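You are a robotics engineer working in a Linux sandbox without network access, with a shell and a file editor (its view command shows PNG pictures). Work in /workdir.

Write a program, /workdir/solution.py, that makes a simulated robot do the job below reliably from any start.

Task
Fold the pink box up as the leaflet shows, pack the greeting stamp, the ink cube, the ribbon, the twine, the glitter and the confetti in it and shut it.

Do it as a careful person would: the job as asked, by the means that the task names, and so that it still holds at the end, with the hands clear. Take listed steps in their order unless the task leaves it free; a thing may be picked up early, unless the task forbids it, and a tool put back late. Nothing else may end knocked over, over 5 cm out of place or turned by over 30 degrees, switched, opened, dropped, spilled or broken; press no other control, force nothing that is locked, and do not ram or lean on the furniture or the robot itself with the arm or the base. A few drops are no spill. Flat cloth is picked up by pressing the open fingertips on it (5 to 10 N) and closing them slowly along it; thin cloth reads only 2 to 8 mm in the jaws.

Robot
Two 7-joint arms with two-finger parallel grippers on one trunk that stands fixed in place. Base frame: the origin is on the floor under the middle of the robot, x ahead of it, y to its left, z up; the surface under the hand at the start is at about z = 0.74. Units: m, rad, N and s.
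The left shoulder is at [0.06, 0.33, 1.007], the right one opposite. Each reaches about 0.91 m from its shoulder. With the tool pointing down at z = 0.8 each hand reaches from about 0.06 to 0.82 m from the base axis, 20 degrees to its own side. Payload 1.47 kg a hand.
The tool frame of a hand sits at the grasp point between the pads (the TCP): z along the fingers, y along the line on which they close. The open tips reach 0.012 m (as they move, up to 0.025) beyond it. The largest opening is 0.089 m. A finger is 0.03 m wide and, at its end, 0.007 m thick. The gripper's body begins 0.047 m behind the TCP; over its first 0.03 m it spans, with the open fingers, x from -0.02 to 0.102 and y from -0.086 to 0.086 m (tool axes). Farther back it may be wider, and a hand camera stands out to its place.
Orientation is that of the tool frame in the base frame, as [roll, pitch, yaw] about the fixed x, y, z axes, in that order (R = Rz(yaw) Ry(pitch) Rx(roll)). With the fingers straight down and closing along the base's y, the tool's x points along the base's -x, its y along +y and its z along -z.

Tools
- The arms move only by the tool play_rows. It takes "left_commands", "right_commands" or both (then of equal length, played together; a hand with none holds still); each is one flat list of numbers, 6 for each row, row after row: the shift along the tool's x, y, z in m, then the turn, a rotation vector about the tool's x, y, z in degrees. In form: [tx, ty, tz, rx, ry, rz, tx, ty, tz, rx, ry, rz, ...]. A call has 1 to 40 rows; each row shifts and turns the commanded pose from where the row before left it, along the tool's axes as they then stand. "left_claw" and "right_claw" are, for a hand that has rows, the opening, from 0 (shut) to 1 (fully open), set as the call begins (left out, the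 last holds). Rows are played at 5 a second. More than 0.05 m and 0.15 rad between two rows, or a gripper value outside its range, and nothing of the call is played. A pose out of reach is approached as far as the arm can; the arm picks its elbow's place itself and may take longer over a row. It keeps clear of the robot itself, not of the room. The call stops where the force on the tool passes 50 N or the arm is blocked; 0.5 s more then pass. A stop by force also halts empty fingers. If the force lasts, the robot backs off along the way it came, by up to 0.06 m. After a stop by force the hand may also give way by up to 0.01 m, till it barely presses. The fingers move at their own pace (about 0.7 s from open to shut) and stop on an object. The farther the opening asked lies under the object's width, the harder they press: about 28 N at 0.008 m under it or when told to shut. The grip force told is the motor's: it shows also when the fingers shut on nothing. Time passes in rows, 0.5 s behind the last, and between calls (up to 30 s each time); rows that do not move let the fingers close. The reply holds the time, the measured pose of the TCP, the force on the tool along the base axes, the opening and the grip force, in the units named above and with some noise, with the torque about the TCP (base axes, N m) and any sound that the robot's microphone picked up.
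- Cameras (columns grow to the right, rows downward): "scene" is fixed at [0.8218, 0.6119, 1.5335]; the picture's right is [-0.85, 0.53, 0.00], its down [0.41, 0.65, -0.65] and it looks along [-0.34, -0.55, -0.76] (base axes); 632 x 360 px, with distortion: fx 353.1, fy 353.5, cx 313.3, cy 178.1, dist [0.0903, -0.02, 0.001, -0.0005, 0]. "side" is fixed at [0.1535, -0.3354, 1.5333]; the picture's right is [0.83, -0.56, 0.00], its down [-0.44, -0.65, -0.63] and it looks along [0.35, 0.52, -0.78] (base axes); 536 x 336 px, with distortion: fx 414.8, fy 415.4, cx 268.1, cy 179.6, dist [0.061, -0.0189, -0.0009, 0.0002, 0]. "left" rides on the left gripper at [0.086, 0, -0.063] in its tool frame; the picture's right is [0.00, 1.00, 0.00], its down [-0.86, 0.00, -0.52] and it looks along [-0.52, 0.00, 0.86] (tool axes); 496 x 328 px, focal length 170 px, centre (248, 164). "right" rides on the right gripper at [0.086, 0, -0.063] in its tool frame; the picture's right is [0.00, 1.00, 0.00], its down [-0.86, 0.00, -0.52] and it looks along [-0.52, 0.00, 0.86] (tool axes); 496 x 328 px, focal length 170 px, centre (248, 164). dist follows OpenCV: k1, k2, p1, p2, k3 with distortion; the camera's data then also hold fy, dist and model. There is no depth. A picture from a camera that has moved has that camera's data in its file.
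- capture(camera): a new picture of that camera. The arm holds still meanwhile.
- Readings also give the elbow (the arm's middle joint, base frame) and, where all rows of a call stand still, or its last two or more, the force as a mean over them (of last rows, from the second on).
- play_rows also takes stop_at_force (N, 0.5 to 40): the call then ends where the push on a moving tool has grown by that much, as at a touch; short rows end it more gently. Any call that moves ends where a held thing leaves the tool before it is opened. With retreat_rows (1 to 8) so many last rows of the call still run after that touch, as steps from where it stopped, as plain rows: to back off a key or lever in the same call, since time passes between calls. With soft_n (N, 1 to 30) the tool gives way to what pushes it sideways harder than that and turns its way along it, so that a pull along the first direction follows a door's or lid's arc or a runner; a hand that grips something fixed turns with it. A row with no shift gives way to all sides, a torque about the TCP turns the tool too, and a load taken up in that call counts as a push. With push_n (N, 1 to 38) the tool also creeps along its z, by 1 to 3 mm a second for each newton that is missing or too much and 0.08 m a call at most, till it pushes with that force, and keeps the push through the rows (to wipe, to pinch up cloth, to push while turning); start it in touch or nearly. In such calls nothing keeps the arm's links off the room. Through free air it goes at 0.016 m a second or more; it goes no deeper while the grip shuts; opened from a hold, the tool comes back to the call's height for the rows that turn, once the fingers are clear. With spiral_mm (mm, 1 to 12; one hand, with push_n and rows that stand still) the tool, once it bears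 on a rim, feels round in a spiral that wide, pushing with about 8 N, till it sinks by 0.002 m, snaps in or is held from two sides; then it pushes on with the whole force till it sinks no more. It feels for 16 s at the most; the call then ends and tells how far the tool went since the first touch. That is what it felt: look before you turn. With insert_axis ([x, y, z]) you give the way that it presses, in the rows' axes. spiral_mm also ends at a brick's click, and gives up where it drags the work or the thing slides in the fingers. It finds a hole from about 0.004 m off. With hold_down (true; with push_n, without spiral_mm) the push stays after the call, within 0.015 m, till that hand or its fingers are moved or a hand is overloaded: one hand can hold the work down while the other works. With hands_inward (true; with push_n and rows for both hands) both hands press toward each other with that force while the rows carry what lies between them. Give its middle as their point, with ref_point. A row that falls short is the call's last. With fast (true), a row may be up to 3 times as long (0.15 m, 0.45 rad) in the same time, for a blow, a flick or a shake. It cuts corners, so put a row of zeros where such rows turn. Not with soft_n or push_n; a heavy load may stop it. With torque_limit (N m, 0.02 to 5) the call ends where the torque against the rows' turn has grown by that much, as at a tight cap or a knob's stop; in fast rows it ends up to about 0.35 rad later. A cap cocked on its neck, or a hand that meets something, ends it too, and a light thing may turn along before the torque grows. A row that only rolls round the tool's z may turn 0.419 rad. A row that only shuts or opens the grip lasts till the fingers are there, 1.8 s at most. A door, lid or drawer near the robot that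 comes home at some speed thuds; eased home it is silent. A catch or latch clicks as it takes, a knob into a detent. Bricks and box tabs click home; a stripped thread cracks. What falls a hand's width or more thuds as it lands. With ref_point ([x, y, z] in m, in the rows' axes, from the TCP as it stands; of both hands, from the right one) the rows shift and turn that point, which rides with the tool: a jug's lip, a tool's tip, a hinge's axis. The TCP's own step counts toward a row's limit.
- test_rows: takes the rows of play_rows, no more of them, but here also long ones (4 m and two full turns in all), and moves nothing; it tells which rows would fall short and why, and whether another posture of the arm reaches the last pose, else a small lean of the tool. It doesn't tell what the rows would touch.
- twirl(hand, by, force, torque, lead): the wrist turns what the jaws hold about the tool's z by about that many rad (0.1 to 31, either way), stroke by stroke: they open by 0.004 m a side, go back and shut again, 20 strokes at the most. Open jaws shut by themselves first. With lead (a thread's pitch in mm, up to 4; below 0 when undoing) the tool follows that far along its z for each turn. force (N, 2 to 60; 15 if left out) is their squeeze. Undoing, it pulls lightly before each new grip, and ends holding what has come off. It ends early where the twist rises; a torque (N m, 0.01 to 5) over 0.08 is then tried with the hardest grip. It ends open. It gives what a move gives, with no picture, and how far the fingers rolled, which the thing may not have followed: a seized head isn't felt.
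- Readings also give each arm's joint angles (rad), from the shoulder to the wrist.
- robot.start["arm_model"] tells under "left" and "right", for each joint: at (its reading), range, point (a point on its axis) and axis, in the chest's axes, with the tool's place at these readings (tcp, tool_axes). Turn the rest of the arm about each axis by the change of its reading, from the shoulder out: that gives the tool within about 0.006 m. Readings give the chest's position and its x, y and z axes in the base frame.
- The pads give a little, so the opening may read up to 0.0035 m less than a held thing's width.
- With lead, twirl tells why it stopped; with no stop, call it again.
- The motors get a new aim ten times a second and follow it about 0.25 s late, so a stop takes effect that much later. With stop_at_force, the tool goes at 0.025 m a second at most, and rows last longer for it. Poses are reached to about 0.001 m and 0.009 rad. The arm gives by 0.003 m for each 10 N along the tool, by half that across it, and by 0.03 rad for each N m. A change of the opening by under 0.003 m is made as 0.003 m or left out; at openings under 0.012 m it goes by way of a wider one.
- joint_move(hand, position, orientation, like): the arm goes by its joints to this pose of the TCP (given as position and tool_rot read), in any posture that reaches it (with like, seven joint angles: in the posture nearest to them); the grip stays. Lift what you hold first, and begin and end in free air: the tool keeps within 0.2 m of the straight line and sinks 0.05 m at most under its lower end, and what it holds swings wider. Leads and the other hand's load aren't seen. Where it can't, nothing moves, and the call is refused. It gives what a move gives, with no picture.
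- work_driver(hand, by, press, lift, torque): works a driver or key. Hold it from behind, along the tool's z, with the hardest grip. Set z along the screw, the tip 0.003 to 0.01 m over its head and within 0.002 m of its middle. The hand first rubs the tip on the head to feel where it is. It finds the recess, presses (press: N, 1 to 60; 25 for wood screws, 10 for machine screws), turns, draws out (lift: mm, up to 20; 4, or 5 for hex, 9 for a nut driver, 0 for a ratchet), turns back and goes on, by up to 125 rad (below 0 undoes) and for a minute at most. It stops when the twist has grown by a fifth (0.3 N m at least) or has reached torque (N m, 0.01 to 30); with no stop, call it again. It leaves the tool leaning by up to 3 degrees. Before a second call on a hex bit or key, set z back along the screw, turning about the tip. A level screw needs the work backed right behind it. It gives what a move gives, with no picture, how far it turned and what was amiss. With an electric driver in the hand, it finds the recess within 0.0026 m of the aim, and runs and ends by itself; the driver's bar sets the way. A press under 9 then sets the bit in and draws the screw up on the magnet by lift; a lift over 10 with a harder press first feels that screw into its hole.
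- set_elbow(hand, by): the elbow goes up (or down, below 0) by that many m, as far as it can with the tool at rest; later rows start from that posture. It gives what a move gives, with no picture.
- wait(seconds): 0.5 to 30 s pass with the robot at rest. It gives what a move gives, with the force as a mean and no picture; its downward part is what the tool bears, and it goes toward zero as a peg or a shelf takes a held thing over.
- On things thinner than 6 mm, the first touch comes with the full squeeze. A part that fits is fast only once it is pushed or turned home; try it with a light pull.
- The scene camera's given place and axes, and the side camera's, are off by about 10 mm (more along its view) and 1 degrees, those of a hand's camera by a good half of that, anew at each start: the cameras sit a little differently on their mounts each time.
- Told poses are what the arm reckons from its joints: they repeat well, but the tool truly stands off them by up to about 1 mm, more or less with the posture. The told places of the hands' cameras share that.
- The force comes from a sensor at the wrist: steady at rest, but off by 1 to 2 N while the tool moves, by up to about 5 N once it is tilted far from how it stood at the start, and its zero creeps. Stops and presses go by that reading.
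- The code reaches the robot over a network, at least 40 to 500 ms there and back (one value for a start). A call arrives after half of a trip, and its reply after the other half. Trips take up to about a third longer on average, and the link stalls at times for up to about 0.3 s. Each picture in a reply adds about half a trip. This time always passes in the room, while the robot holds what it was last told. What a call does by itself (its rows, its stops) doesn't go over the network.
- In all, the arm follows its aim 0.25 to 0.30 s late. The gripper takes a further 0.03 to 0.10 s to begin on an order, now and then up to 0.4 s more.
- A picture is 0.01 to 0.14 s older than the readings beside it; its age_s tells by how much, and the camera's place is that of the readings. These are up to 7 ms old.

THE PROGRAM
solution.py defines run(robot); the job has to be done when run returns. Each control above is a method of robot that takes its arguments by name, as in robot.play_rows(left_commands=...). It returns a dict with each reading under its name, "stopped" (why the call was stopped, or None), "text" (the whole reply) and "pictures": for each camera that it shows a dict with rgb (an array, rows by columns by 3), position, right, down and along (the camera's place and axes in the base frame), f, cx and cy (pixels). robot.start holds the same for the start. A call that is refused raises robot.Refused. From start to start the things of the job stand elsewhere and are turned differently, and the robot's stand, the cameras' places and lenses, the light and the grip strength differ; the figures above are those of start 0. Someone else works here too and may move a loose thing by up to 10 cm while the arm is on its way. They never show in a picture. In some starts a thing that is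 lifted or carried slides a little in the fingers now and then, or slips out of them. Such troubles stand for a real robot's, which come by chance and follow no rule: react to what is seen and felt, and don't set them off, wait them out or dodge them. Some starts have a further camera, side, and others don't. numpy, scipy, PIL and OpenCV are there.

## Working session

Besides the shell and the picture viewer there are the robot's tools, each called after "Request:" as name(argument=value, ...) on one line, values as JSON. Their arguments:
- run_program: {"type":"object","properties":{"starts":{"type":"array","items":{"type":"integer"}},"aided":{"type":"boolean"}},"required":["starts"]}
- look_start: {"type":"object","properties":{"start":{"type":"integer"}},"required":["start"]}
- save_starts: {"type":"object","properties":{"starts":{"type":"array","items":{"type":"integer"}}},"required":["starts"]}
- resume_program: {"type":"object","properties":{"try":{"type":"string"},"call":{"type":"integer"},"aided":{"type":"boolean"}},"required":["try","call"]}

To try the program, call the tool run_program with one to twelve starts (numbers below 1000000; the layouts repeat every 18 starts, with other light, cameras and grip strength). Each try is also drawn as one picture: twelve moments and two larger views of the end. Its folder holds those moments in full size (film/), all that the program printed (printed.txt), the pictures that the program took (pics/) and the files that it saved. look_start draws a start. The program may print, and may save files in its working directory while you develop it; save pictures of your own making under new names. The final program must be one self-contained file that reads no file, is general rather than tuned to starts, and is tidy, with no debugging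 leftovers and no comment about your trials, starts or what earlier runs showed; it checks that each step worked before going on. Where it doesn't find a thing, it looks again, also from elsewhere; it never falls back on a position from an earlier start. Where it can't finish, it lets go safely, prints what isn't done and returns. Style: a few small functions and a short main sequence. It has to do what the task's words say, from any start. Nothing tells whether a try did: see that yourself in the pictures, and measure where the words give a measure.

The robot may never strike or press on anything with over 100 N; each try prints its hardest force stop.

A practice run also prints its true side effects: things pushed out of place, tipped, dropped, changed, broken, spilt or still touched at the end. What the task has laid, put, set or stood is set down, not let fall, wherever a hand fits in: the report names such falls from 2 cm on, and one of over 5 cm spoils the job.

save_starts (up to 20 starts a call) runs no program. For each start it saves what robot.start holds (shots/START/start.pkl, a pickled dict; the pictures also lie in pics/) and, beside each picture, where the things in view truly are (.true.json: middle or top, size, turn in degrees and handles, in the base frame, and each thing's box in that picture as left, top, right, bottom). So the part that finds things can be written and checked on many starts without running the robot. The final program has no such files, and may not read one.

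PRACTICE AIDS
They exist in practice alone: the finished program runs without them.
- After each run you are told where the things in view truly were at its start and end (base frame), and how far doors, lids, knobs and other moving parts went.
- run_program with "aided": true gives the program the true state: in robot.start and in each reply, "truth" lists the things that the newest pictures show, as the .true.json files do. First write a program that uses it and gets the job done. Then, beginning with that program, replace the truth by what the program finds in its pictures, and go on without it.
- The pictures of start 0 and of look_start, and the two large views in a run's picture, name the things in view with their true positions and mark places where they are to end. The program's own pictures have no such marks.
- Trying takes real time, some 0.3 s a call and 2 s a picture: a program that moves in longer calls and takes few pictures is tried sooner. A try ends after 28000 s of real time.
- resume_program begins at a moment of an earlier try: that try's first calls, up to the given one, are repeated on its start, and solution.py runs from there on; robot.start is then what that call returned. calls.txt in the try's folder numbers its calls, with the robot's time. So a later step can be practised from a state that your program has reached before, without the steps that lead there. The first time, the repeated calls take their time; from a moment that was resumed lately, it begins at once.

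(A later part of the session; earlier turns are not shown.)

```bash
cd /workdir; for r in 019 020 021 025 026 027 028 029 030 031 032 033 035 036; do echo "=== $r"; awk '/^def (run|main)\(/{p=1} p' runs/${r}_start22/solution.py | tail -45 | cut -c1-260; done | head -230
```

```text
=== 019
def run(robot):
    b=Bot(robot); v=abs(robot.start['left_position'][0]-0.4909)<1e-3
    top=100 if v else 112
    try:
        b.refit()
        b.jump('left',at([-160,0,200],tool(90)),[-0.5,-0.3,0.4,2.2,0.1,1.1,0])
        b.jump('right',at([120,0,200],tool(0)),[0,0.6,1.0,1.6,-0.5,1.3,2.6])
        press(b,'right'); side(b,-1); ear(b,-1,1); ear(b,-1,-1,top)
        unhold(b,'right')
        b.both({'right':at([125,0,110],tool(90)),'left':at([-60,0,110],tool(180,16,180))})
        press(b,'left',(-45,0)); side(b,1); ear(b,1,1); ear(b,1,-1,top)
        unhold(b,'left'); b.go('left',at([-110,0,110],tool(90,10,90)))
        tip_forward(b)
        b.go('right',at([60,-200,130],tool(0)))
        front(b,25)
        b.look('left')
    except Abort: log('ABORT')
=== 020
def run(robot):
    b=Bot(robot,54)
    try:
        b.refit()
        tip_forward(b)
        b.go('right',at([60,-200,130],tool(0)))
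        front(b,25)
        b.look('left')
    except Abort: log('ABORT')
=== 021
def run(robot):
    b=Bot(robot,54)
    try:
        b.refit()
        tip_forward(b)
        b.go('right',at([60,-200,130],tool(0)))
        front(b,25)
        b.look('left')
    except Abort: log('ABORT')
=== 025
def run(robot):
    b=Bot(robot,73)
    try:
        b.refit(); h='right'
        b.rel(h,[0,0,-6],n=2); R=b.aim(h)[1]
        b.rel(h,[0,0,0],n=3,push_n=25,hold_down=True,insert_axis=[float(v) for v in R.T@-Z])
        h='left'; b.cmd[h]=b.world(h)
        b.rel(h,[0,0,3],n=2,w=30); b.rel(h,[0,0,70],n=2); b.refit()
        R=tool(180,8,180); P=lambda y,z,W: at([-81,y,z],R,W,-Y,15)
        b.go(h,P(-73,80,46),w=46)
        b.go(h,[P(-73,14,46),P(-73,8,46)]); b.go(h,P(-73,-2,46),stop_at_force=2,step=1.5)
        z=b.pose(h)[0][2]-P(-73,0,46)[0][2]+0.3; log('z',z)
        b.go(h,[P(-68.1,z,27)]*2,w=27); b.look(h)
        b.go(h,[P(-68.1,z,22)]*2,w=22)
        unhold(b,'right'); b.look('right')
        b.go(h,[P(-68.1,z,9.6)]*4,w=0); b.look(h); b.look('right')
        b.rel(h,[0,0,0],n=2,w=30); b.rel(h,[0,0,80],n=2); b.look(h)
    except Abort: log('ABORT')
=== 026
def run(robot):
    b=Bot(robot,83)
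    try:
        b.refit(); h='left'
        log(b.last.get('left_finger_force'))
        for w in (17,12,7,3,0):
            b.rel(h,[0,-0.5,0],n=3,w=w); log('grip',b.last['left_finger_force'])
        b.look(h)
    except Abort: log('ABORT')
=== 027
def run(robot):
    b=Bot(robot,88)
    try:
        b.refit(); h='left'
        b.look('right')
        b.rel(h,[0,2,0],n=3,w=14); log(b.last['text'])
        b.rel(h,[0,2,0],n=3,w=20); b.look('right')
        b.rel(h,[0,0,0],n=3,w=40); b.look('right')
    except Abort: log('ABORT')
=== 028
def run(robot):
    b=Bot(robot,93)
    try:
        b.refit(); h='left'
        R=tool(180,8,180); P=lambda z: at([-81,-59,z],R,0,None,15)
        b.rel(h,[0,0,62],n=2); b.go(h,[P(62),P(58)],w=0)
        b.go(h,P(40),stop_at_force=3,step=1.5)
        for k in range(5): b.rel(h,[0,0,-2.5],n=2); 
        b.look('right')
        b.rel(h,[0,0,25],n=2); dwell(b,3); b.look('right')
    except Abort: log('ABORT')
=== 029
def run(robot):
    b=Bot(robot,103)
    try:
        b.refit()
        b.go('left',at([-170,-60,170],tool(180,8,180)))
        unhold(b,'right'); b.go('right',at([160,-60,170],tool(0)))
        b.jump('left',at([-100,-63,150],tool(0,25,180)),[-0.3,-0.3,0.2,2.2,0.1,1.1,-1.6])
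        stand_up(b,0,-65)
    except Abort: log('ABORT')
=== 030
        b.refit()
        b.go('left',at([-170,-60,170],tool(180,8,180)))
        unhold(b,'right'); b.go('right',at([160,-60,170],tool(0)))
        b.jump('left',at([-100,-63,150],tool(0,25,180)),[-0.3,-0.3,0.2,2.2,0.1,1.1,-1.6])
        stand_up(b,0,-65)
    except Abort: log('ABORT')
def refit_lid(b):
    T=b.T; p=np.array(T['pink box back wall']['pivot'])*1000; a=T['pink box']['yaw']
    if 'pink box left side' in b.now and 'pink box right side' in b.now:
        d=np.array(T['pink box right side']['pivot'])-T['pink box left side']['pivot']; a=np.degrees(np.arctan2(d[1],d[0]))
    c=p-rot(Z,a)@[0,66.6,0]; b.frame(c[0]/1000,c[1]/1000,a); log('lid frame',c,a)
def hold2(b,h,pt,R,f=28):
    p=np.array([pt[0],pt[1],0.]); dx=15*np.sign(-R[2,0])
    P=lambda z: at(p+[0,0,z],R,0,None,dx)
    b.go(h,[P(80),P(14),P(8)],w=0)
    b.go(h,P(-4),stop_at_force=3,step=1.5)
    d=b.B.T@(SHOULDER[h]-b.world(h)[0]); d[2]=0; r=np.linalg.norm(d)
    b.rel(h,d/r*(2+6*r/650)*f/28+[0,0,-f*0.45],n=3)
    b.rel(h,[0,0,0],n=3,push_n=f,hold_down=True,insert_axis=[float(v) for v in R.T@-Z])
def hem_flat(b,h,H,u,L,R,force,top=178,shift=np.zeros(3)):
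    H=np.array([H[0],H[1],0.]); P=lambda r,z,k=0: at(H+u*r+Z*z+k*shift,R,0,u) if 0 else at(H+u*r+Z*z+k*shift+7*R[:,1]*np.sign(R[:,1]@u),R)
    b.go(h,[P(L+7,70),P(L+7,12),P(L+7,6)],w=0); b.go(h,P(L+7,-4),stop_at_force=2,step=1.5)
    z0=b.pose(h)[0][2]-P(L+7,0)[0][2]-1.0; d=-force/1.7
    b.go(h,[P(L+7,z0),P(L+d,z0)],step=4); F=u@b.force(h)
    if not b.mock: d-=np.clip((force+1-F)/1.7,-2,3)
    r=L+d; log('z0 %.1f F %.1f d %.1f'%(z0,F,d))
    b.go(h,[P(r*cosd(a),z0+r*sind(a)+3*min(a/8,1)) for a in (0,2,4,6,9,12,16,20,25,30,36,42,50,60)])
    r=27; Q=lambda a: P(r*cosd(a)+1.5*sind(a),1.5+r*sind(a)-1.5*cosd(a),1)
    b.go(h,[Q(a) for a in range(70,131,10)])
    b.go(h,[Q(a) for a in np.linspace(140,top,5)])
    if top>170: b.rel(h,[0,0,-3],n=2)
    dwell(b,3)
    b.go(h,[Q(a) for a in np.linspace(top,50,8)]); b.rel(h,u*15+70*Z,n=2)
def run(robot):
    b=Bot(robot,119)
    try:
        if b.mock: b.refit()
        else: refit_lid(b)
        b.go('left',[at([-130,150,200],tool(90,10,180))],w=0)
        b.go('right',[at([190,-40,200],tool(45)),at([190,170,170],tool(90))],w=0); b.joints()
        hold2(b,'left',(-45,192),tool(180,16,180)); b.joints()
        if not b.mock: refit_lid(b)
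        hem_flat(b,'right',(97.5,195),X,37.5,tool(90,2,180),12); b.joints()
        b.look('scene')
    except Abort: log('ABORT')
=== 031
        unhold(b,'right'); b.go('right',at([160,-60,170],tool(0)))
        b.jump('left',at([-100,-63,150],tool(0,25,180)),[-0.3,-0.3,0.2,2.2,0.1,1.1,-1.6])
        stand_up(b,0,-65)
    except Abort: log('ABORT')
def refit_lid(b):
    T=b.T; p=np.array(T['pink box back wall']['pivot'])*1000; a=T['pink box']['yaw']
    if 'pink box left side' in b.now and 'pink box right side' in b.now:
        d=np.array(T['pink box right side']['pivot'])-T['pink box left side']['pivot']; a=np.degrees(np.arctan2(d[1],d[0]))
    c=p-rot(Z,a)@[0,66.6,0]; b.frame(c[0]/1000,c[1]/1000,a); log('lid frame',c,a)
def hold2(b,h,pt,R,f=28):
    p=np.array([pt[0],pt[1],0.]); low=lambda k,d: -d*np.sign(R[2,k])*R[:,k]*(abs(R[2,k])>0.02)
    P=lambda z: at(p+[0,0,z]-low(0,15)-low(1,7),R)
    b.go(h,[P(80),P(14),P(8)],w=0)
    b.go(h,P(-4),stop_at_force=3,step=1.5)
    d=b.B.T@(SHOULDER[h]-b.world(h)[0]); d[2]=0; r=np.linalg.norm(d)
    b.rel(h,d/r*(2+6*r/650)*f/28+[0,0,-f*0.45],n=3)
    b.rel(h,[0,0,0],n=3,push_n=f,hold_down=True,insert_axis=[float(v) for v in R.T@-Z])
def hem_flat(b,h,H,u,L,R,force,top=178,shift=np.zeros(3)):
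    H=np.array([H[0],H[1],0.]); dx=15*np.sign(-R[2,0]) if abs(R[2,0])>0.02 else 0
    P=lambda r,z,k=0: at(H+u*r+Z*z+k*shift+7*R[:,1]*np.sign(R[:,1]@u),R,0,None,dx)
    b.go(h,[P(L+7,70),P(L+7,12),P(L+7,6)],w=0); b.go(h,P(L+7,-4),stop_at_force=2,step=1.5)
    z0=b.pose(h)[0][2]-P(L+7,0)[0][2]-1.0; d=-force/1.7
    b.go(h,[P(L+7,z0),P(L+d,z0)],step=4); F=u@b.force(h)
    if not b.mock: d-=np.clip((force+1-F)/1.7,-2,3)
    r=L+d; log('z0 %.1f F %.1f d %.1f'%(z0,F,d))
    b.go(h,[P(r*cosd(a),z0+r*sind(a)+3*min(a/8,1)) for a in (0,2,4,6,9,12,16,20,25,30,36,42,50,60)])
    r=27; Q=lambda a: P(r*cosd(a)+1.5*sind(a),1.5+r*sind(a)-1.5*cosd(a),1)
    b.go(h,[Q(a) for a in range(70,131,10)])
    b.go(h,[Q(a) for a in np.linspace(140,top,5)])
    if top>170: b.rel(h,[0,0,-3],n=2)
    dwell(b,3)
    b.go(h,[Q(a) for a in np.linspace(top,50,8)]); b.rel(h,u*15+70*Z,n=2)
def run(robot):
    b=Bot(robot,135)
    try:
        b.frame(.3925,.1865,-87)
        b.cmd['left']=b.world('left'); b.rel('left',[0,0,25],n=2); b.cmd['left']=b.world('left'); b.rel('left',[-30,0,70],n=2)
        b.both({'left':at([-142,195,100],tool(90,2,0)),'right':[at([120,170,120],tool(180,10,0)),at([60,170,100],tool(270,28,0))]})
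        hold2(b,'right',(15,170),tool(270,28,0)); b.joints()
        if not b.mock: refit_lid(b)
        hem_flat(b,'left',(-97.5,195),-X,37.5,tool(90,2,0),12,155); b.joints()
        b.go('left',at([-60,290,100],tool(180,8,180)))
        hem_flat(b,'left',(-22,236.6),Y,38.4,rot(X,2)@tool(180,8,180),15,178,np.array([-25,0,0])); b.joints()
        b.look('scene')
    except Abort: log('ABORT')
=== 032
def run(robot):
    b=Bot(robot,103)
    try:
        b.refit()
        b.go('left',at([-170,-60,170],tool(180,8,180)))
        unhold(b,'right'); b.go('right',at([160,-60,170],tool(0)))
        b.jump('left',at([-100,-63,150],tool(0,25,180)),[-0.3,-0.3,0.2,2.2,0.1,1.1,-1.6])
        stand_up(b,0,-65)
    except Abort: log('ABORT')
def refit_lid(b):
    T=b.T; p=np.array(T['pink box back wall']['pivot'])*1000; a=T['pink box']['yaw']
    if 'pink box left side' in b.now and 'pink box right side' in b.now:
        d=np.array(T['pink box right side']['pivot'])-T['pink box left side']['pivot']; a=np.degrees(np.arctan2(d[1],d[0]))
    c=p-rot(Z,a)@[0,66.6,0]; b.frame(c[0]/1000,c[1]/1000,a); log('lid frame',c,a)
def hold2(b,h,pt,R,f=28):
    p=np.array([pt[0],pt[1],0.]); low=lambda k,d: -d*np.sign(R[2,k])*R[:,k]*(abs(R[2,k])>0.02)
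    P=lambda z: at(p+[0,0,z]-low(0,15)-low(1,7),R)
    b.go(h,[P(80),P(14),P(8)],w=0)
    b.go(h,P(-4),stop_at_force=3,step=1.5)
    d=b.B.T@(SHOULDER[h]-b.world(h)[0]); d[2]=0; r=np.linalg.norm(d)
    b.rel(h,d/r*(2+6*r/650)*f/28+[0,0,-f*0.45],n=3)
    b.rel(h,[0,0,0],n=3,push_n=f,hold_down=True,insert_axis=[float(v) for v in R.T@-Z])
def hem_flat(b,h,H,u,L,R,force,top=178,shift=np.zeros(3)):
    H=np.array([H[0],H[1],0.]); dx=15*np.sign(-R[2,0]) if abs(R[2,0])>0.02 else 0
    P=lambda r,z,k=0: at(H+u*r+Z*z+k*shift+7*R[:,1]*np.sign(R[:,1]@u),R,0,None,dx)
    b.go(h,[P(L+7,70),P(L+7,12),P(L+7,6)],w=0); b.go(h,P(L+7,-4),stop_at_force=2,step=1.5)
    z0=b.pose(h)[0][2]-P(L+7,0)[0][2]-1.0; d=-force/1.7
    b.go(h,[P(L+7,z0),P(L+d,z0)],step=4); F=u@b.force(h)
    if not b.mock: d-=np.clip((force+1-F)/1.7,-2,3)
    r=L+d; log('z0 %.1f F %.1f d %.1f'%(z0,F,d))
    b.go(h,[P(r*cosd(a),z0+r*sind(a)+3*min(a/8,1)) for a in (0,2,4,6,9,12,16,20,25,30,36,42,48)])
    b.go(h,[P(r*cosd(48)-3,19),P(8,19),P(0,21),P(0,21,1)],step=5)
    r=27; Q=lambda a: P(r*cosd(a)+1.5*sind(a),1.5+r*sind(a)-1.5*cosd(a),1)
    b.go(h,[Q(a) for a in range(100,131,10)])
    b.go(h,[Q(a) for a in np.linspace(140,top,5)])
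    if top>170: b.rel(h,[0,0,-3],n=2)
    dwell(b,3)
    b.go(h,[Q(a) for a in np.linspace(top,50,8)]); b.rel(h,u*15+70*Z,n=2)
```

View /workdir/start0/pics/000_scene.png

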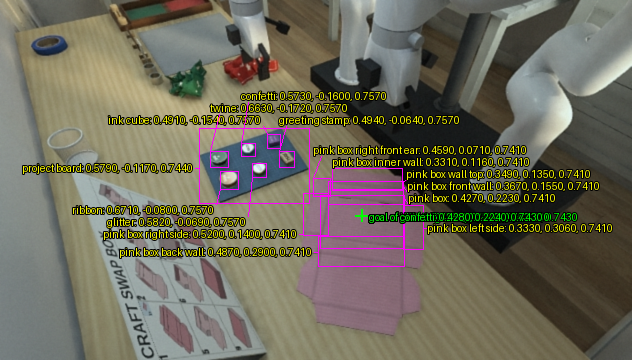

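```bash
cd /workdir; for r in 022 023 024 ; do echo "=== $r"; awk '/^def run\(/{p=1} p' runs/${r}_start22/solution.py | tail -32 | cut -c1-260; done; for r in 032 033 035 036; do echo "=== $r"; tac runs/${r}_start22/solution.py | awk '{print} /^def run\(/{exit}' | tac | cut -c1-240; done
```

```text
=== 022
def run(robot):
    b=Bot(robot,80); h='right'; x=25
    try:
        b.refit(); T=lambda lam: rot(X,lam)@tool(0,12,0)
        def pincer(zo,lam,W,y=-68.1): return at([x,y,zo],T(lam),W,-Y,-15)
        b.go(h,[pincer(22,0,35)],w=35,step=5,turn=0.07)
        b.go(h,[pincer(12,0,33)],step=4)
        b.go(h,[pincer(5,0,33)],step=4)
        b.go(h,[pincer(5.5,0,20)]*2,w=20)
        b.go(h,[pincer(5.5,0,9.6)]*4,w=0)
        b.look(h)
        b.rel(h,[0,0,0],n=2,w=30); b.rel(h,[0,0,90],n=3); b.look(h)
        b.rel('left',[0,0,0],n=2,w=30); unhold(b,'left'); b.look('left')
    except Abort: log('ABORT')
=== 023
def run(robot):
    b=Bot(robot,64)
    try:
        b.refit()
        front(b)
    except Abort: log('ABORT')
=== 024
def run(robot):
    b=Bot(robot,70)
    try:
        b.refit(); h='right'; x=15
        T=lambda lam: rot(X,lam)@tool(0,2,0)
        def C(y,z,lam):
            R=T(lam); return at(np.array([x,y,z])+7*rot(X,lam)@Y,R)
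        b.go(h,C(-44,12,-4),step=4,turn=0.06)
        b.go(h,C(-45,5,-12),step=3,turn=0.06)
        b.go(h,C(-48,1,-16),step=3,turn=0.06); b.look(h)
        for y in (-52,-56,-60,-64,-68):
            b.go(h,C(y,2,-18),step=2)
        b.look(h)
        b.rel(h,[0,15,5],n=3); b.rel(h,[0,0,80],n=2); b.look(h)
    except Abort: log('ABORT')
=== 032
def run(robot):
    b=Bot(robot,152)
    try:
        b.frame(.3925,.1855,-87)
        hem_flat(b,'left',(-22,236.6),Y,38.4,rot(X,2)@tool(180,8,180),15,178,np.array([-20,0,0])); b.joints()
        b.look('scene')
    except Abort: log('ABORT')
=== 033
def run(robot):
    b=Bot(robot,163)
    try:
        b.frame(.3925,.1855,-87)
        b.cmd['right']=b.world('right'); b.rel('right',[0,0,25],n=2); b.cmd['right']=b.world('right'); b.rel('right',[30,0,80],n=2)
        b.both({'left':[at([-100,200,200],tool(90,10,180))],'right':[at([170,120,170],tool(270,10,0)),at([190,-60,170],tool(270))]})
        lower(b)
        b.go('left',[at([-100,-20,200],tool(45)),at([-65,200,220],tool(90))])
        close(b)
    except Abort: log('ABORT')
=== 035
def run(robot):
    b=Bot(robot,170)
    try:
        b.refit()
        b.go('left',at([0,230,220],tool(180)))
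        close(b)
    except Abort: log('ABORT')
=== 036
def run(robot):
    b=Bot(robot,182)
    try:
        b.frame(.3935,.1855,-87); h='left'
        b.rel('right',[0,8,1],n=3); b.look('right')
        b.rel(h,[0,0,-10],n=3); b.look('right')
        b.rel('right',[0,-30,10],n=3)
        b.rel(h,[0,0,-10],n=3); b.rel(h,[0,0,-8],n=3); b.look('right'); dwell(b,3)
        b.rel(h,[0,5,20],n=4); b.rel(h,[0,10,70],n=2); dwell(b,10); dwell(b,30); b.look('right'); b.look('scene')
    except Abort: log('ABORT')
```

```bash
cd /workdir; for r in 019 ; do echo "=== $r"; cut -c1-150 runs/${r}_start22/log.txt | head -58; done; for r in 021 024 025 026 028; do echo "=== $r"; sed -E "s/ (fw=(89|90)|[lr]s=8[89]|[lr][fb]e=(8[89]|9[012]))//g" runs/${r}_start22/log.txt | cut -c1-170 | head -22; done
```

```text
=== 019
1 L -160,-0,213  F-0,0,0 w89 [0 0 1|-88 ]  
   q [[-0.4, -0.2, 0.3, 2.3, 0.1, 1.1, -0.1], [-1.3, -0.6, 1.0, 2.1, 0.5, 1.4, 2.6]]
2 R 119,-0,212  F-0,-0,0 w89 [0 0 1|-88 ]  
   q [[-0.4, -0.2, 0.3, 2.3, 0.1, 1.1, -0.1], [0.1, 0.5, 0.9, 1.6, -0.4, 1.3, 2.6]]
3 R 50,1,15  F0,1,-0 w0 [0 0 1|-88 ]  
4 R 50,0,7 e0,0,11 F-0,0,0 w0 [0 1 1|-88 ] STOP 
5 R 50,0,7 e-5,5,12 F-4,4,14 w0 [0 0 1|-88 ]  
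6 R 50,0,7 e-5,5,12 F3,-1,28 w0 [0 0 1|-88 ]  
7 L -125,-0,8  F-0,0,0 w62 [0 0 1|-88 ]  
8 L -126,0,3 e-1,0,5 F-0,0,0 w62 [0 0 1|-88 ] STOP 
9 L -116,0,2 e-5,0,0 F-11,-1,2 w64 [0 0 1|-88 ]  
z0 -0.5 F 10.7 d -8.4
10 L -94,0,42 e-4,0,3 F-8,-2,6 w64 [0 0 1|-88 ] ls=57  
11 L -41,-0,34  F-2,-1,2 w63 [0 1 1|-88 ] ls=134  
12 wait [0 1 1|-88 ] ls=134
13 L -104,1,82  F-0,-0,0 w62 [0 1 1|-88 ] ls=75  
14 L -159,106,7  F-0,0,0 w49 [0 1 1|-88 ] ls=75  
15 L -94,59,8  F0,1,0 w49 [0 1 1|-88 ] lbe=123 ls=82  
16 L -90,51,8  F-2,2,-0 w27 [0 0 1|-88 ] lbe=140 ls=89  
17 L -95,46,8  F-2,1,-1 w17 [0 0 1|-88 ] lbe=156 ls=90 STOP stopped in row 2 (left hand): the held thing left the tool; the commanded pose is now the 
18 L -100,42,8  F-3,3,0 w8 [0 0 1|-88 ] lbe=172 ls=90  
19 L -93,46,8  F-1,-0,-1 w22 [0 0 1|-88 ] lbe=149 ls=89  
20 L -96,87,8  F0,-0,0 w49 [0 0 1|-88 ] ls=75  
21 L -96,86,78  F-0,-0,0 w50 [0 0 1|-88 ] ls=75  
22 L -159,-106,8  F-0,-0,-0 w50 [0 0 1|-88 ] ls=75  
23 L -88,-74,8  F0,-1,0 w50 [0 0 1|-88 ] lfe=99 ls=83  
24 L -115,-112,8  F-0,-0,-0 w49 [0 0 1|-88 ] lfe=50 ls=75  
25 L -115,-113,78  F-0,0,-0 w50 [0 0 1|-88 ] lfe=50 ls=75  
26 R 56,-4,11 e6,-4,-20 F0,0,0 w0 [2 -2 2|-88 ] lfe=49 ls=75  
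27 R 56,-5,81  F-0,0,-0 w0 [2 -2 2|-88 ] lfe=49 ls=75  
28 R 124,-0,111  F-0,0,0 w0 [0 0 2|-88 ] lbe=89 lfe=49 ls=75  
28 L -60,-0,111  F0,0,-0 w49 [0 0 2|-88 ] lbe=89 lfe=49 ls=75  
29 L -45,-2,14  F-0,-0,-0 w0 [0 0 2|-88 ] lbe=89 lfe=49 ls=75  
30 L -45,-1,7 e-0,-1,11 F-0,0,1 w0 [0 0 1|-88 ] lbe=89 lfe=49 ls=75 STOP 
31 L -45,-1,6 e2,5,12 F2,-2,24 w0 [0 0 1|-88 ] lbe=89 lfe=49 ls=75  
32 L -45,-1,6 e2,5,12 F2,-2,28 w0 [0 0 1|-88 ] lbe=89 lfe=49 ls=75  
33 R 124,-0,9  F-0,-0,0 w62 [0 0 1|-88 ] lbe=89 lfe=49 ls=75  
34 R 123,-1,3 e-2,-1,5 F-0,-0,0 w62 [0 0 1|-88 ] lbe=89 lfe=49 ls=75 STOP 
35 R 116,1,3 e5,1,0 F8,-1,5 w64 [0 0 1|-88 ] lbe=89 lfe=49 ls=75  
z0 -0.3 F 8.3 d -9.9
36 R 96,2,40 e6,2,2 F10,-2,8 w65 [-1 1 1|-88 ] lbe=89 lfe=49 ls=75 rs=53  
37 R 43,1,32 e2,1,-1 F2,-0,1 w62 [-1 1 1|-88 ] lbe=89 lfe=49 ls=75 rs=134  
38 wait [-1 1 1|-88 ] lbe=89 lfe=49 ls=75 rs=134
39 R 105,1,83  F-0,0,0 w62 [-1 1 1|-88 ] lbe=89 lfe=49 ls=75 rs=75  
40 R 160,106,7  F-0,0,0 w49 [-1 1 1|-88 ] lbe=89 lfe=49 ls=75 rs=75  
41 R 94,58,9  F-1,0,0 w49 [-1 1 1|-88 ] lbe=89 lfe=49 ls=75 rbe=127 rs=80  
42 R 93,51,6 e3,2,-2 F2,3,-3 w26 [-1 1 1|-88 ] lbe=89 lfe=49 ls=75 rbe=146 rs=83  
43 R 94,44,8  F-0,-1,0 w16 [-1 1 1|-88 ] lbe=89 lfe=49 ls=75 rbe=160 rs=88  
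44 R 98,44,8 e-0,3,-0 F-3,3,0 w8 [-1 1 1|-88 ] lbe=89 lfe=49 ls=75 rbe=172 rs=89  
45 R 93,47,8  F-0,-0,0 w22 [-1 1 1|-88 ] lbe=89 lfe=49 ls=75 rbe=152 rs=87  
46 R 96,88,8  F-0,0,1 w49 [-1 1 1|-88 ] lbe=89 lfe=49 ls=75 rs=75  
47 R 96,88,78  F-0,0,0 w49 [-1 1 1|-88 ] lbe=89 lfe=49 ls=75 rs=75  
48 R 159,-106,9  F-0,-0,0 w49 [-1 1 1|-88 ] lbe=89 lfe=49 ls=75 rs=75  
49 R 88,-72,8  F-0,-1,0 w49 [-1 1 1|-88 ] lbe=89 lfe=49 ls=75 rfe=100 rs=85  
50 R 115,-111,8  F-0,0,-0 w49 [-1 1 1|-88 ] lbe=89 lfe=49 ls=75 rfe=50 rs=75  
51 R 115,-112,78  F-0,0,-0 w49 [-1 1 1|-88 ] lbe=89 lfe=49 ls=75 rfe=50 rs=75  
52 L -46,-7,17 e-0,-6,-14 F-0,0,-0 w0 [-1 0 1|-88 ] lbe=89 lfe=49 ls=75 rfe=50 rs=75  
53 L -46,-7,87  F-0,0,-0 w0 [-1 0 1|-88 ] lbe=89 lfe=49 ls=75 rfe=50 rs=75  
=== 021
55 L -106,-2,14  F0,1,-0 w36 [0 0 1|-88 ] lfe=49 ls=75 rfe=50 rs=75  
55 R 105,-4,15  F-0,-0,0 w36 [0 0 1|-88 ] lfe=49 ls=75 rfe=50 rs=75  
56 L -102,-2,14  F-1,1,0 w12 [1 -0 1|-88 ] lfe=49 ls=82 rfe=50 rs=87  
56 R 101,-4,15  F1,0,0 w12 [1 -0 1|-88 ] lfe=49 ls=82 rfe=50 rs=87  
57 L -102,-2,9 e-1,1,7 F-1,1,-0 w12 [1 1 1|-88 ] lfe=49 ls=83 rfe=50 rs=86 STOP 
58 L -102,-3,9  F-2,3,-0 w3 [0 0 2|-88 ] lfe=49 ls=90 rfe=50 rs=90  
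58 R 101,-4,15  F2,-1,0 w3 [0 0 2|-88 ] lfe=49 ls=90 rfe=50 rs=90  
59 L -103,-3,10  F-4,2,2 w3 [-1 1 2|-88 ] fw=14 lfe=79 ls=90 rfe=80 rs=90  
59 R 101,-4,16 e-1,-1,2 F5,-2,3 w3 [-1 1 2|-88 ] fw=14 lfe=79 ls=90 rfe=80 rs=90  
60 R 100,-3,16  F0,0,0 w40 [1 -0 2|-88 1] fw=14 lfe=78 rfe=50 rs=75  
61 R 100,-4,95  F-0,0,0 w40 [1 -0 2|-88 1] fw=14 lfe=78 rfe=50 rs=75  
62 L -101,-3,9 e1,0,12 F-1,-4,26 w3 [1 -0 1|-88 ] fw=14 lfe=78 rfe=50 rs=75  
63 L -101,-3,8 e1,0,12 F-1,-4,28 w3 [1 -0 1|-88 ] fw=14 lfe=78 rfe=50 rs=75  
64 R 59,-201,131  F-0,0,0 w40 [0 1 1|-88 ] fw=14 iw=1 lfe=78 ls=90 rfe=50 wt=1  
65 R 38,-187,8  F-0,0,0 w0 [0 1 1|-88 ] fw=14 iw=1 lfe=79 ls=90 rfe=50 wt=1  
66 R 39,-74,84  F1,-1,0 w0 [0 3 4|-87 2] fw=85 iw=5 ls=91 rfe=87 wt=6  
67 R 38,-38,70 e-2,-3,2 F1,-6,4 w0 [-1 5 1|-87 ] fw=91 iw=12 ls=90 rfe=109 rs=66 wt=44  
68 R 36,-28,55 e-3,-1,6 F0,-3,7 w0 [-1 6 1|-87 ] fw=91 iw=12 ls=90 rfe=108 rs=87 wt=77  
69 R 36,-27,45 e-3,1,7 F-0,-1,7 w0 [-1 6 1|-87 ] fw=91 iw=12 ls=90 rs=90 wt=97  
70 R 36,-27,38 e-4,5,11 F1,1,12 w0 [-1 6 1|-87 ] fw=91 iw=25 ls=90 rs=90 wt=99  
71 wait [-1 6 1|-87 ] iw=27 ls=90 rs=90 wt=99
72 LOOK scene [-1 6 1|-87 ] iw=27 ls=90 rs=90 wt=99
=== 024
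71 R 15,-35,13 e0,2,1 F-0,6,9 w0 [0 0 1|-88 ] iw=59 ls=90 rs=90 wt=98  
72 R 16,-34,6 e1,4,3 F-1,8,10 w0 [0 0 1|-88 ] iw=60 ls=90 rs=90 wt=98  
73 R 16,-35,4 e1,6,5 F0,10,13 w0 [-0 -1 1|-88 ] iw=61 ls=90 rs=90 wt=97  
74 LOOK right [-0 -1 1|-88 ] iw=61 ls=90 rs=90 wt=97
75 R 16,-38,4 e1,7,4 F-3,12,10 w0 [1 -2 1|-89 ] iw=62 ls=90 rs=90 wt=97  
76 R 16,-39,4 e1,9,4 F-3,15,10 w0 [1 -4 1|-89 ] iw=62 ls=90 rs=90 wt=97  
77 R 16,-42,4 e1,11,4 F-3,17,9 w0 [2 -6 1|-90 ] iw=62 ls=90 rs=90 wt=96  
78 R 16,-45,4 e1,12,4 F-5,19,8 w0 [3 -8 1|-91 ] iw=63 ls=90 rs=90 wt=96  
79 R 15,-48,4 e1,13,4 F-5,20,8 w0 [3 -11 1|-92 ] iw=64 ls=90 rs=90 wt=96  
80 LOOK right [3 -11 1|-92 ] iw=64 ls=90 rs=90 wt=95
81 R 15,-49,4 e0,-2,-1 F1,2,8 w0 [3 -11 1|-92 ] iw=64 ls=90 rs=90 wt=95  
82 R 16,-52,77 e1,-5,-7 F-0,0,1 w0 [2 -6 1|-90 ] fw=50 iw=36 lfe=87 ls=90 rfe=74 rs=74 wt=57  
83 LOOK right [2 -6 1|-90 ] fw=50 iw=36 lfe=87 ls=90 rfe=74 rs=74 wt=57
=== 025
74 R 16,-35,4 e-0,-0,6 F3,6,22 w0 [0 0 1|-88 ] iw=61 ls=90 rs=90 wt=97  
75 R 16,-35,3 e-0,-1,5 F5,5,25 w0 [0 0 1|-88 ] iw=61 ls=90 rs=90 wt=97  
76 L -104,-5,5 e-3,-1,-6 F-3,-1,16 w31 [0 0 1|-88 ] iw=62 ls=90 rs=90 wt=97  
77 L -103,-6,68 e-2,-2,-12 F-0,1,-0 w30 [0 0 1|-88 ] iw=62 ls=90 rs=90 wt=97  
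78 L -68,-52,69 e-1,-2,-13 F-0,1,-0 w46 [0 0 1|-88 ] iw=62 ls=90 rs=90 wt=97  
79 L -67,-48,2 e-1,1,-8 F-1,2,12 w48 [0 0 1|-88 ] iw=62 ls=90 rs=90 wt=97  
80 L -67,-48,3 e-0,1,3 F-1,-0,3 w46 [0 0 1|-88 ] iw=62 ls=90 rs=90 wt=97 STOP 
z 1.1063215730825668
81 L -66,-55,5  F-1,-1,2 w27 [0 0 1|-88 ] iw=67 wt=92  
82 LOOK left [0 0 1|-88 ] iw=67 wt=92
83 L -66,-57,5  F0,0,6 w25 [0 0 1|-88 ] iw=70 wt=91  
84 R 18,-42,9 e2,-6,-19 F0,4,-0 w0 [1 -3 1|-89 ] iw=70 wt=91  
85 R 18,-42,10 e-0,-0,-69 F-0,3,-0 w0 [1 -3 1|-89 ] iw=70 wt=91  right hand out of reach, approached as far as the arm can: row 1 (row 1: the arm would meet the other arm
   q [[-0.8, 0.8, 1.3, 2.3, 2.2, -0.8, -0.5], [0.9, 0.9, -0.0, 1.3, 0.2, 1.2, 2.3]]
86 LOOK scene [1 -3 1|-89 ] iw=70 wt=91
87 LOOK right [1 -3 1|-89 ] iw=70 wt=91
ABORT
=== 026
10.1
84 L -66,-58,5  F-1,-3,9 w22 [0 0 1|-88 ] iw=80 wt=84  
grip 15.8
85 L -66,-60,5 e-0,-3,0 F1,-5,9 w16 [0 0 1|-88 ] iw=98 wt=73  
grip 16.7
86 L -66,-63,5 e-0,-4,-0 F0,-9,8 w11 [0 0 1|-88 ] iw=108 wt=70  
grip 14.8
87 L -66,-64,5 e-1,-5,-0 F-0,-8,8 w9 [-1 0 1|-88 ] iw=108 wt=72  
grip 20.2
88 L -66,-64,5 e-1,-4,-0 F-0,-8,8 w9 [-1 0 1|-88 ] iw=108 wt=72  
grip 20.1
89 LOOK left [-1 0 1|-88 ] iw=108 wt=72
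=== 028
94 L -66,-56,66 e-1,3,-2 F0,-0,-0 w40 [0 0 1|-88 ] iw=102 wt=77  
95 L -68,-57,58 e-2,2,-3 F0,0,0 w0 [0 0 1|-88 ] iw=102 wt=78  
96 L -67,-55,52 e-1,4,10 F-1,1,-0 w0 [0 0 1|-88 ] iw=101 wt=78 STOP 
97 L -67,-55,51  F1,3,3 w0 [0 0 1|-88 ] iw=101 wt=78  
98 L -67,-54,49 e-0,1,3 F-0,4,5 w0 [0 0 1|-88 ] iw=98 wt=80  heard: click, click
99 L -67,-53,46 e-0,1,2 F0,6,4 w0 [-0 -1 1|-88 ] iw=98 wt=80  
100 L -67,-54,43 e-0,1,2 F0,4,2 w0 [-0 -1 1|-88 ] iw=98 wt=80  
101 L -68,-54,43 e-0,1,4 F-0,3,9 w0 [-0 -1 1|-88 ] iw=98 wt=80  
102 LOOK right [-0 -1 1|-88 ] iw=98 wt=80
103 L -68,-56,65  F0,0,0 w0 [-1 -2 1|-88 ] iw=98 wt=80  
104 wait [-1 -2 1|-88 ] iw=98 wt=80
105 LOOK right [-1 -2 1|-88 ] iw=98 wt=80
```

```bash
cd /workdir; for r in 029 030 031 032 035 036; do echo "=== $r"; sed -E "s/ (fw=(89|90)|[lr]s=(8[89]|90)|[lr][fb]e=(8[89]|9[012])|wt=8[01]|iw=(98|99|100))//g" runs/${r}_start22/log.txt | cut -c1-140 | grep -v LOOK| head -34; done; cat runs/023_start22/solution.py | awk '/^def front/{p=1} /^def run/{p=0} p' | head -24
```

```text
=== 029
104 L -170,-58,170  F0,0,0 w0 [0 0 1|-88 ]  
105 R 18,-44,8 e2,-9,-20 F0,-0,0 w0 [2 -4 1|-88 ]  
106 R 18,-44,78  F0,-0,0 w0 [2 -4 1|-88 ]  
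107 R 161,-61,170  F-0,-0,1 w0 [0 0 1|-88 ]  
108 L -100,-63,150  F1,1,0 w0 [0 0 1|-88 ]  
   q [[-0.1, -0.4, -0.1, 2.6, 0.5, 1.0, -2.0], [0.9, 0.1, -0.1, 2.0, 0.0, 1.0, 2.3]]
109 L -31,-64,16  F0,1,0 w35 [0 0 1|-88 ]  
110 L -31,-63,15  F0,1,0 w10 [0 0 2|-88 ]  
111 L -31,-129,17  F0,1,-0 w10 [-0 -66 3|-88 ]  
112 L -32,-74,110 e-1,0,2 F2,3,2 w10 [-0 -39 55|-88 46] bw=38  
   q [[-0.0, 0.4, 0.0, 2.0, 0.4, 1.6, -1.5], [0.9, 0.1, -0.1, 2.0, 0.0, 1.0, 2.3]]
113 L -31,12,134  F2,4,4 w10 [1 3 70|-87 87] bw=84 l=3  
   q [[-0.1, 1.3, 0.1, 0.8, 0.6, 2.4, -1.0], [0.9, 0.1, -0.1, 2.0, 0.0, 1.0, 2.3]]
114 wait [1 3 70|-87 87] bw=84 l=2
116 L -31,-75,108  F1,2,0 w10 [0 -42 52|-87 48] bw=47  
117 L -31,-73,109  F1,3,0 w35 [0 -49 44|-87 39] bw=39  
118 L -61,-26,152  F1,3,0 w35 [0 -49 44|-87 39] bw=39  
   q [[-0.1, 0.4, 0.0, 1.8, 0.4, 1.8, -1.5], [0.9, 0.1, -0.1, 2.0, 0.0, 1.0, 2.3]]
=== 030
lid frame [392.5 186.7 741. ] -87.17982752755154
120 L -129,151,200  F0,0,0 w0 [-1 16 44|-87 39]  
121 R 189,170,170  F0,0,1 w0 [-1 16 44|-87 39]  
   q [[0.0, 0.0, -0.1, 2.0, 0.2, 1.1, -0.1], [0.7, 0.5, -0.1, 1.4, 0.1, 1.2, 0.5]]
122 L -29,192,12  F0,0,0 w0 [-1 16 44|-87 39] bw=39  
123 L -29,192,7 e2,0,7 F0,1,0 w0 [-1 16 44|-87 39] bw=39 STOP 
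124 L -29,192,6 e1,6,12 F2,2,17 w0 [-1 16 44|-87 39] bw=39  
125 L -29,192,6 e2,6,12 F1,-5,29 w0 [-1 16 44|-87 39] bw=39  
   q [[0.2, 0.5, -0.1, 2.0, 0.6, 0.6, 1.3], [0.7, 0.5, -0.1, 1.4, 0.1, 1.2, 0.5]]
lid frame [392.5 186.5 742. ] -87.0
126 R 149,194,5  F-0,0,0 w0 [-1 16 44|-87 39] bw=39  
127 R 149,193,0 e0,-2,4 F-0,0,0 w0 [-1 16 44|-87 39] bw=39 STOP 
128 R 142,197,0 e7,2,1 F11,-4,6 w0 [-1 16 44|-87 39] bw=39  
z0 -1.0 F 10.6 d -8.5
129 R 127,198,30 e7,3,2 F10,-3,7 w0 [0 16 44|-87 39] bw=39 rlw=51  
130 R 88,198,28 e-1,2,4 F0,1,6 w0 [0 16 44|-87 39] bw=39 rlw=122  
131 R 77,197,7 e-1,2,3 F-1,1,4 w0 [0 16 44|-87 39] bw=39 rlw=169  
132 R 76,197,6 e-1,2,5 F0,-1,7 w0 [0 16 44|-87 39] bw=39 rlw=172  
133 wait [-1 16 44|-87 39] bw=39 rlw=172
134 R 123,195,21  F-0,-0,0 w0 [-1 16 44|-87 39] bw=39 rlw=101  
135 R 139,195,91  F-0,0,-0 w0 [-1 16 44|-87 39] bw=39 rlw=101  
   q [[0.2, 0.5, -0.1, 2.0, 0.6, 0.6, 1.3], [0.7, 0.8, -0.1, 1.2, 0.0, 1.2, 0.6]]
=== 031
136 L -31,185,13 e-2,-7,-18 F0,0,0 w0 [0 16 43|-87 39] bw=39 rlw=101  
137 L -61,185,84  F0,0,0 w0 [0 16 43|-87 39] bw=39 rlw=101  
138 L -142,196,101  F-0,-0,0 w0 [0 16 43|-87 39] bw=39 rlw=101  
138 R 59,170,101  F0,0,0 w0 [0 16 43|-87 39] bw=39 rlw=101  
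139 R 8,170,12  F-0,0,0 w0 [0 16 43|-87 39] bw=39 rlw=101  
140 R 8,171,5 e-1,1,6 F0,0,1 w0 [0 16 43|-87 39] bw=39 rlw=101 STOP 
141 R 10,169,4 e-3,4,11 F-4,4,11 w0 [1 14 43|-87 39] bw=39 rlw=101  
142 R 10,169,4 e-3,4,11 F3,-4,27 w0 [1 14 43|-87 39] bw=39 rlw=101  
   q [[0.1, 0.3, -0.1, 2.0, -0.0, 0.9, 0.1], [0.2, 1.1, 0.7, 1.4, -0.3, 0.5, -2.5]]
lid frame [392.5 185.5 741. ] -87.0
143 L -149,194,7  F-0,-0,-0 w0 [0 15 43|-87 39] bw=39 rlw=101  
144 L -149,194,-0 e-0,-1,4 F-0,0,0 w0 [0 15 43|-87 39] bw=39 rlw=101 STOP 
145 L -142,197,-0 e-7,2,1 F-9,-1,4 w0 [0 15 43|-87 39] bw=39 rlw=101  
z0 -1.3 F 9.0 d -9.4
146 L -127,197,29 e-9,2,3 F-11,-2,7 w0 [0 15 43|-87 39] bw=39 llw=50 rlw=101  
147 L -87,197,27 e2,2,3 F0,-1,6 w0 [0 15 43|-87 39] bw=39 llw=124 rlw=101  
148 L -80,197,17 e0,2,2 F-1,0,4 w0 [0 15 43|-87 39] bw=39 llw=147 rlw=101  
149 wait [0 15 43|-87 39] bw=39 llw=148 rlw=101
150 L -123,196,21  F-0,-0,0 w0 [0 15 43|-87 39] bw=39 llw=85 rlw=101  
151 L -138,197,91  F-0,0,0 w0 [0 15 43|-87 39] bw=39 llw=85 rlw=101  
   q [[0.1, 0.3, -0.1, 2.0, -0.0, 0.8, 0.1], [0.2, 1.1, 0.7, 1.4, -0.3, 0.5, -2.5]]
152 L -60,292,99  F0,-0,0 w0 [0 15 43|-87 39] bw=39 llw=85 rlw=101  
153 L -8,290,8  F-0,-0,0 w0 [-1 15 43|-87 39] bw=39 llw=85 rlw=101  
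154 L -9,290,2 e-2,1,4 F-0,0,0 w0 [-1 15 43|-87 39] bw=39 llw=85 rlw=101 STOP 
155 L -7,280,4 e0,7,3 F1,12,0 w0 [-1 15 43|-87 39] bw=39 llw=85 lf=4 rlw=101  
z0 -1.3 F 12.1 d -11.1
156 L -7,263,33 e-0,5,5 F0,9,5 w0 [0 15 43|-87 39] bw=39 llw=85 lf=55 rlw=101  
157 L -32,228,25  F0,0,0 w0 [0 15 43|-87 39] bw=39 llw=85 lf=24 rlw=101  
158 L -31,217,5  F-0,-0,0 w0 [0 15 43|-87 39] bw=39 llw=85 lf=24 rlw=101  
159 L -32,217,5  F-1,-1,3 w0 [0 15 43|-87 39] bw=39 llw=85 lf=24 rlw=101  
160 wait [0 15 43|-87 39] bw=39 llw=85 lf=24 rlw=101
161 L -32,262,23  F-0,-0,0 w0 [0 15 43|-87 39] bw=39 llw=85 lf=24 rlw=101  
162 L -33,277,92  F-0,0,-0 w0 [0 15 43|-87 39] bw=39 llw=85 lf=24 rlw=101  
   q [[0.3, 0.6, -0.2, 1.6, 0.3, 0.9, 1.5], [0.2, 1.1, 0.7, 1.4, -0.3, 0.5, -2.5]]
=== 032
153 L -7,289,10  F-0,-0,0 w0 [-1 15 43|-87 39] bw=39 llw=85 rlw=101  
154 L -8,289,2 e-1,0,4 F-0,0,0 w0 [-1 15 43|-87 39] bw=39 llw=85 rlw=101 STOP 
155 L -7,280,5 e0,7,3 F1,12,0 w0 [-1 15 43|-87 39] bw=39 llw=85 lf=4 rlw=101  
z0 -1.0 F 12.1 d -11.1
156 L -7,268,29 e-0,6,4 F0,9,3 w0 [0 15 43|-87 39] bw=39 llw=85 lf=45 rlw=101  
157 L -21,248,33 e6,5,9 F5,5,11 w0 [0 15 43|-87 39] bw=39 llw=85 lf=84 rlw=101  
158 L -26,230,30 e1,2,4 F1,2,6 w0 [0 15 43|-87 39] bw=39 llw=85 lf=115 rlw=101  
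159 L -27,217,9 e1,1,3 F0,0,5 w0 [0 15 43|-87 39] bw=39 llw=85 lf=168 rlw=101  
160 L -27,217,7 e1,1,4 F-1,-2,8 w0 [0 15 43|-87 39] bw=39 llw=85 lf=172 rlw=101  
161 wait [0 15 43|-87 39] bw=39 llw=85 lf=172 rlw=101
162 L -27,262,23  F0,0,0 w0 [0 15 43|-87 39] bw=39 llw=85 lf=101 rlw=101  
163 L -27,277,93  F-0,-0,-0 w0 [0 15 43|-87 39] bw=39 llw=85 lf=101 rlw=101  
   q [[0.3, 0.6, -0.2, 1.6, 0.3, 0.9, 1.6], [0.2, 1.1, 0.7, 1.4, -0.3, 0.5, -2.5]]
=== 035
171 L -0,230,220  F-0,1,0 w35 [0 0 1|-87 ] bw=37 llw=85 lf=56 rlw=99  
172 R 0,-82,35  F-0,0,-0 w0 [0 0 1|-87 ] bw=37 lf=56  
173 L 0,261,76  F-0,1,-0 w69 [0 0 1|-87 ] llw=85 lf=56 rlw=99  
   q [[-0.1, 0.9, 0.5, 1.1, -0.3, 1.4, 2.0], [0.6, 0.6, 0.8, 1.9, -1.2, 0.9, -1.2]]
174 L -1,90,129  F1,3,1 w69 [0 3 7|-87 5] bw=87 llw=85 l=6 lf=56 rlw=99  
176 L -1,50,88  F1,3,2 w70 [-0 -1 1|-87 ] bw=90 l=38 lf=56 rlw=99 wt=82  
177 L -1,39,59  F0,3,2 w70 [0 0 1|-87 ] bw=91 l=67 lf=56 wt=82  
   q [[-0.3, 0.4, 0.6, 2.1, -0.1, 1.2, 2.0], [0.6, 0.6, 0.8, 1.9, -1.2, 0.9, -1.2]]
179 R -1,-87,79  F-0,0,0 w0 [-0 -2 1|-87 ] bw=90 l=67 lf=56 rlw=99 wt=82  
180 R -0,-80,70  F-0,-1,1 w0 [0 1 1|-86 ] bw=90 l=68 lf=66 rlw=99 wt=82  
181 R -0,-73,65  F-0,-3,1 w0 [0 4 2|-86 ] bw=90 l=69 lf=78 rlw=99 wt=82  
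182 R -0,-65,64  F-0,-4,-0 w0 [0 4 1|-86 ] bw=89 l=69 lf=95 rlw=99 wt=82  
184 L -0,43,54 e-0,5,5 F-2,5,14 w70 [0 4 1|-86 ] bw=85 l=76 lf=88 wt=82  
186 R 0,-88,73  F-0,0,-0 w0 [0 4 1|-86 ] bw=85 l=76 lf=87 wt=82  
187 L 0,43,51 e0,6,13 F0,2,2 w68 [0 3 1|-86 ] bw=87 l=76 lf=57 wt=82 STOP stopped in row 3 (left hand): the held thing left the tool; the co
188 L 0,44,43  F0,1,2 w68 [0 4 1|-86 ] bw=87 l=84 lf=56 wt=82  
190 wait [0 4 1|-86 ] bw=87 l=84 lf=56 wt=82
191 L -1,49,63  F0,2,1 w68 [-0 -2 1|-86 ] bw=84 l=67 lf=56 wt=82  
192 L -0,58,133  F-0,2,-0 w68 [0 -15 1|-87 ] bw=61 llw=85 l=56 lf=56 rlw=99 wt=82  
193 wait [0 -15 1|-87 ] bw=61 iw=97 llw=85 l=56 lf=56 rlw=99 wt=82
=== 036
183 R 1,-57,64  F-1,-4,-0 w0 [1 2 1|-86 ] bw=88 l=69 lf=114 wt=82  
185 L 0,42,53 e0,2,4 F-1,5,10 w69 [1 2 1|-86 ] bw=86 l=77 lf=110 wt=82  
187 R 1,-86,76 e1,2,1 F-0,0,-0 w0 [0 -2 1|-86 ] bw=86 l=80 lf=93 wt=82  
188 L 0,37,38 e1,-2,-1 F0,1,3 w68 [0 -2 1|-86 ] bw=87 l=89 lf=90 wt=82  
189 L 0,37,31  F1,0,5 w68 [0 -2 1|-86 ] bw=88 l=95 lf=85 wt=82  
191 wait [0 -1 1|-86 ] bw=88 l=96 lf=84 wt=82
192 L -0,43,49  F0,1,0 w67 [0 -1 1|-86 ] bw=88 l=96 lf=84 wt=82  
193 L -0,53,120  F-0,2,0 w70 [0 -1 1|-86 ] bw=88 l=96 lf=84 wt=82  
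194 wait [0 -1 1|-86 ] bw=88 l=96 lf=84 wt=82
195 wait [0 -1 1|-86 ] bw=88 l=96 lf=84 wt=82
def front(b,x=15):
    h='right'; T=lambda lam: rot(X,lam)@tool(0,2,0)
    push=lambda y,z: at([x,y-7,z],T(15))
    def fold(a):
        lam=np.interp(a,[80,120],[15,0]); r=np.interp(a,[70,110],[32,38]); t=np.clip(a-12,0,97)
        k=1.5+7*abs(cosd(a+lam)); return at([x,-65+6.6*sind(t)+r*sind(a)-k*cosd(a),48+6.6*cosd(t)+r*cosd(a)+k*sind(a)],T(lam))
    b.go(h,[push(-180,90),push(-180,8)],w=0)
    b.go(h,[push(-164,8),push(-140,36),push(-120,56),push(-95,76),fold(0)],step=12)
    b.go(h,[fold(a) for a in range(0,101,10)])
    b.go(h,[fold(a) for a in range(110,131,10)])
    b.go(h,[fold(a) for a in range(140,161,10)]); dwell(b,2); b.look('right')
    b.go(h,[fold(a) for a in range(140,39,-20)]+[push(-90,100)]); b.refit()
    def pincer(zo,lam,W,y=-68.1): return at([x,y,zo],T(lam),W,-Y)
    b.go(h,[pincer(55,25,48,-125),pincer(46,25,48,-108)],w=48); b.look('right')
    b.go(h,[pincer(38,24,48,-95),pincer(35,22,48,-80)],step=6)
    b.go(h,[pincer(33,20,48)],step=6); b.look('right')
    b.go(h,[pincer(25,12,48)],step=4,turn=0.07)
    b.go(h,[pincer(15,5,45)],w=45,step=4,turn=0.07); b.look('right')
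    b.go(h,[pincer(7,0,37)],w=37,step=4)
    b.go(h,[pincer(4.5,0,26)]*2,w=26)
    b.go(h,[pincer(4.5,0,9.6)]*4,w=0); b.look('right')
    b.rel(h,[0,0,0],n=2,w=30); b.rel(h,[0,0,90],n=3); b.look(h)
def back(b):
    b.refit(); EDGE=(0,-68,0); H=(0,66.6,1.5)
```

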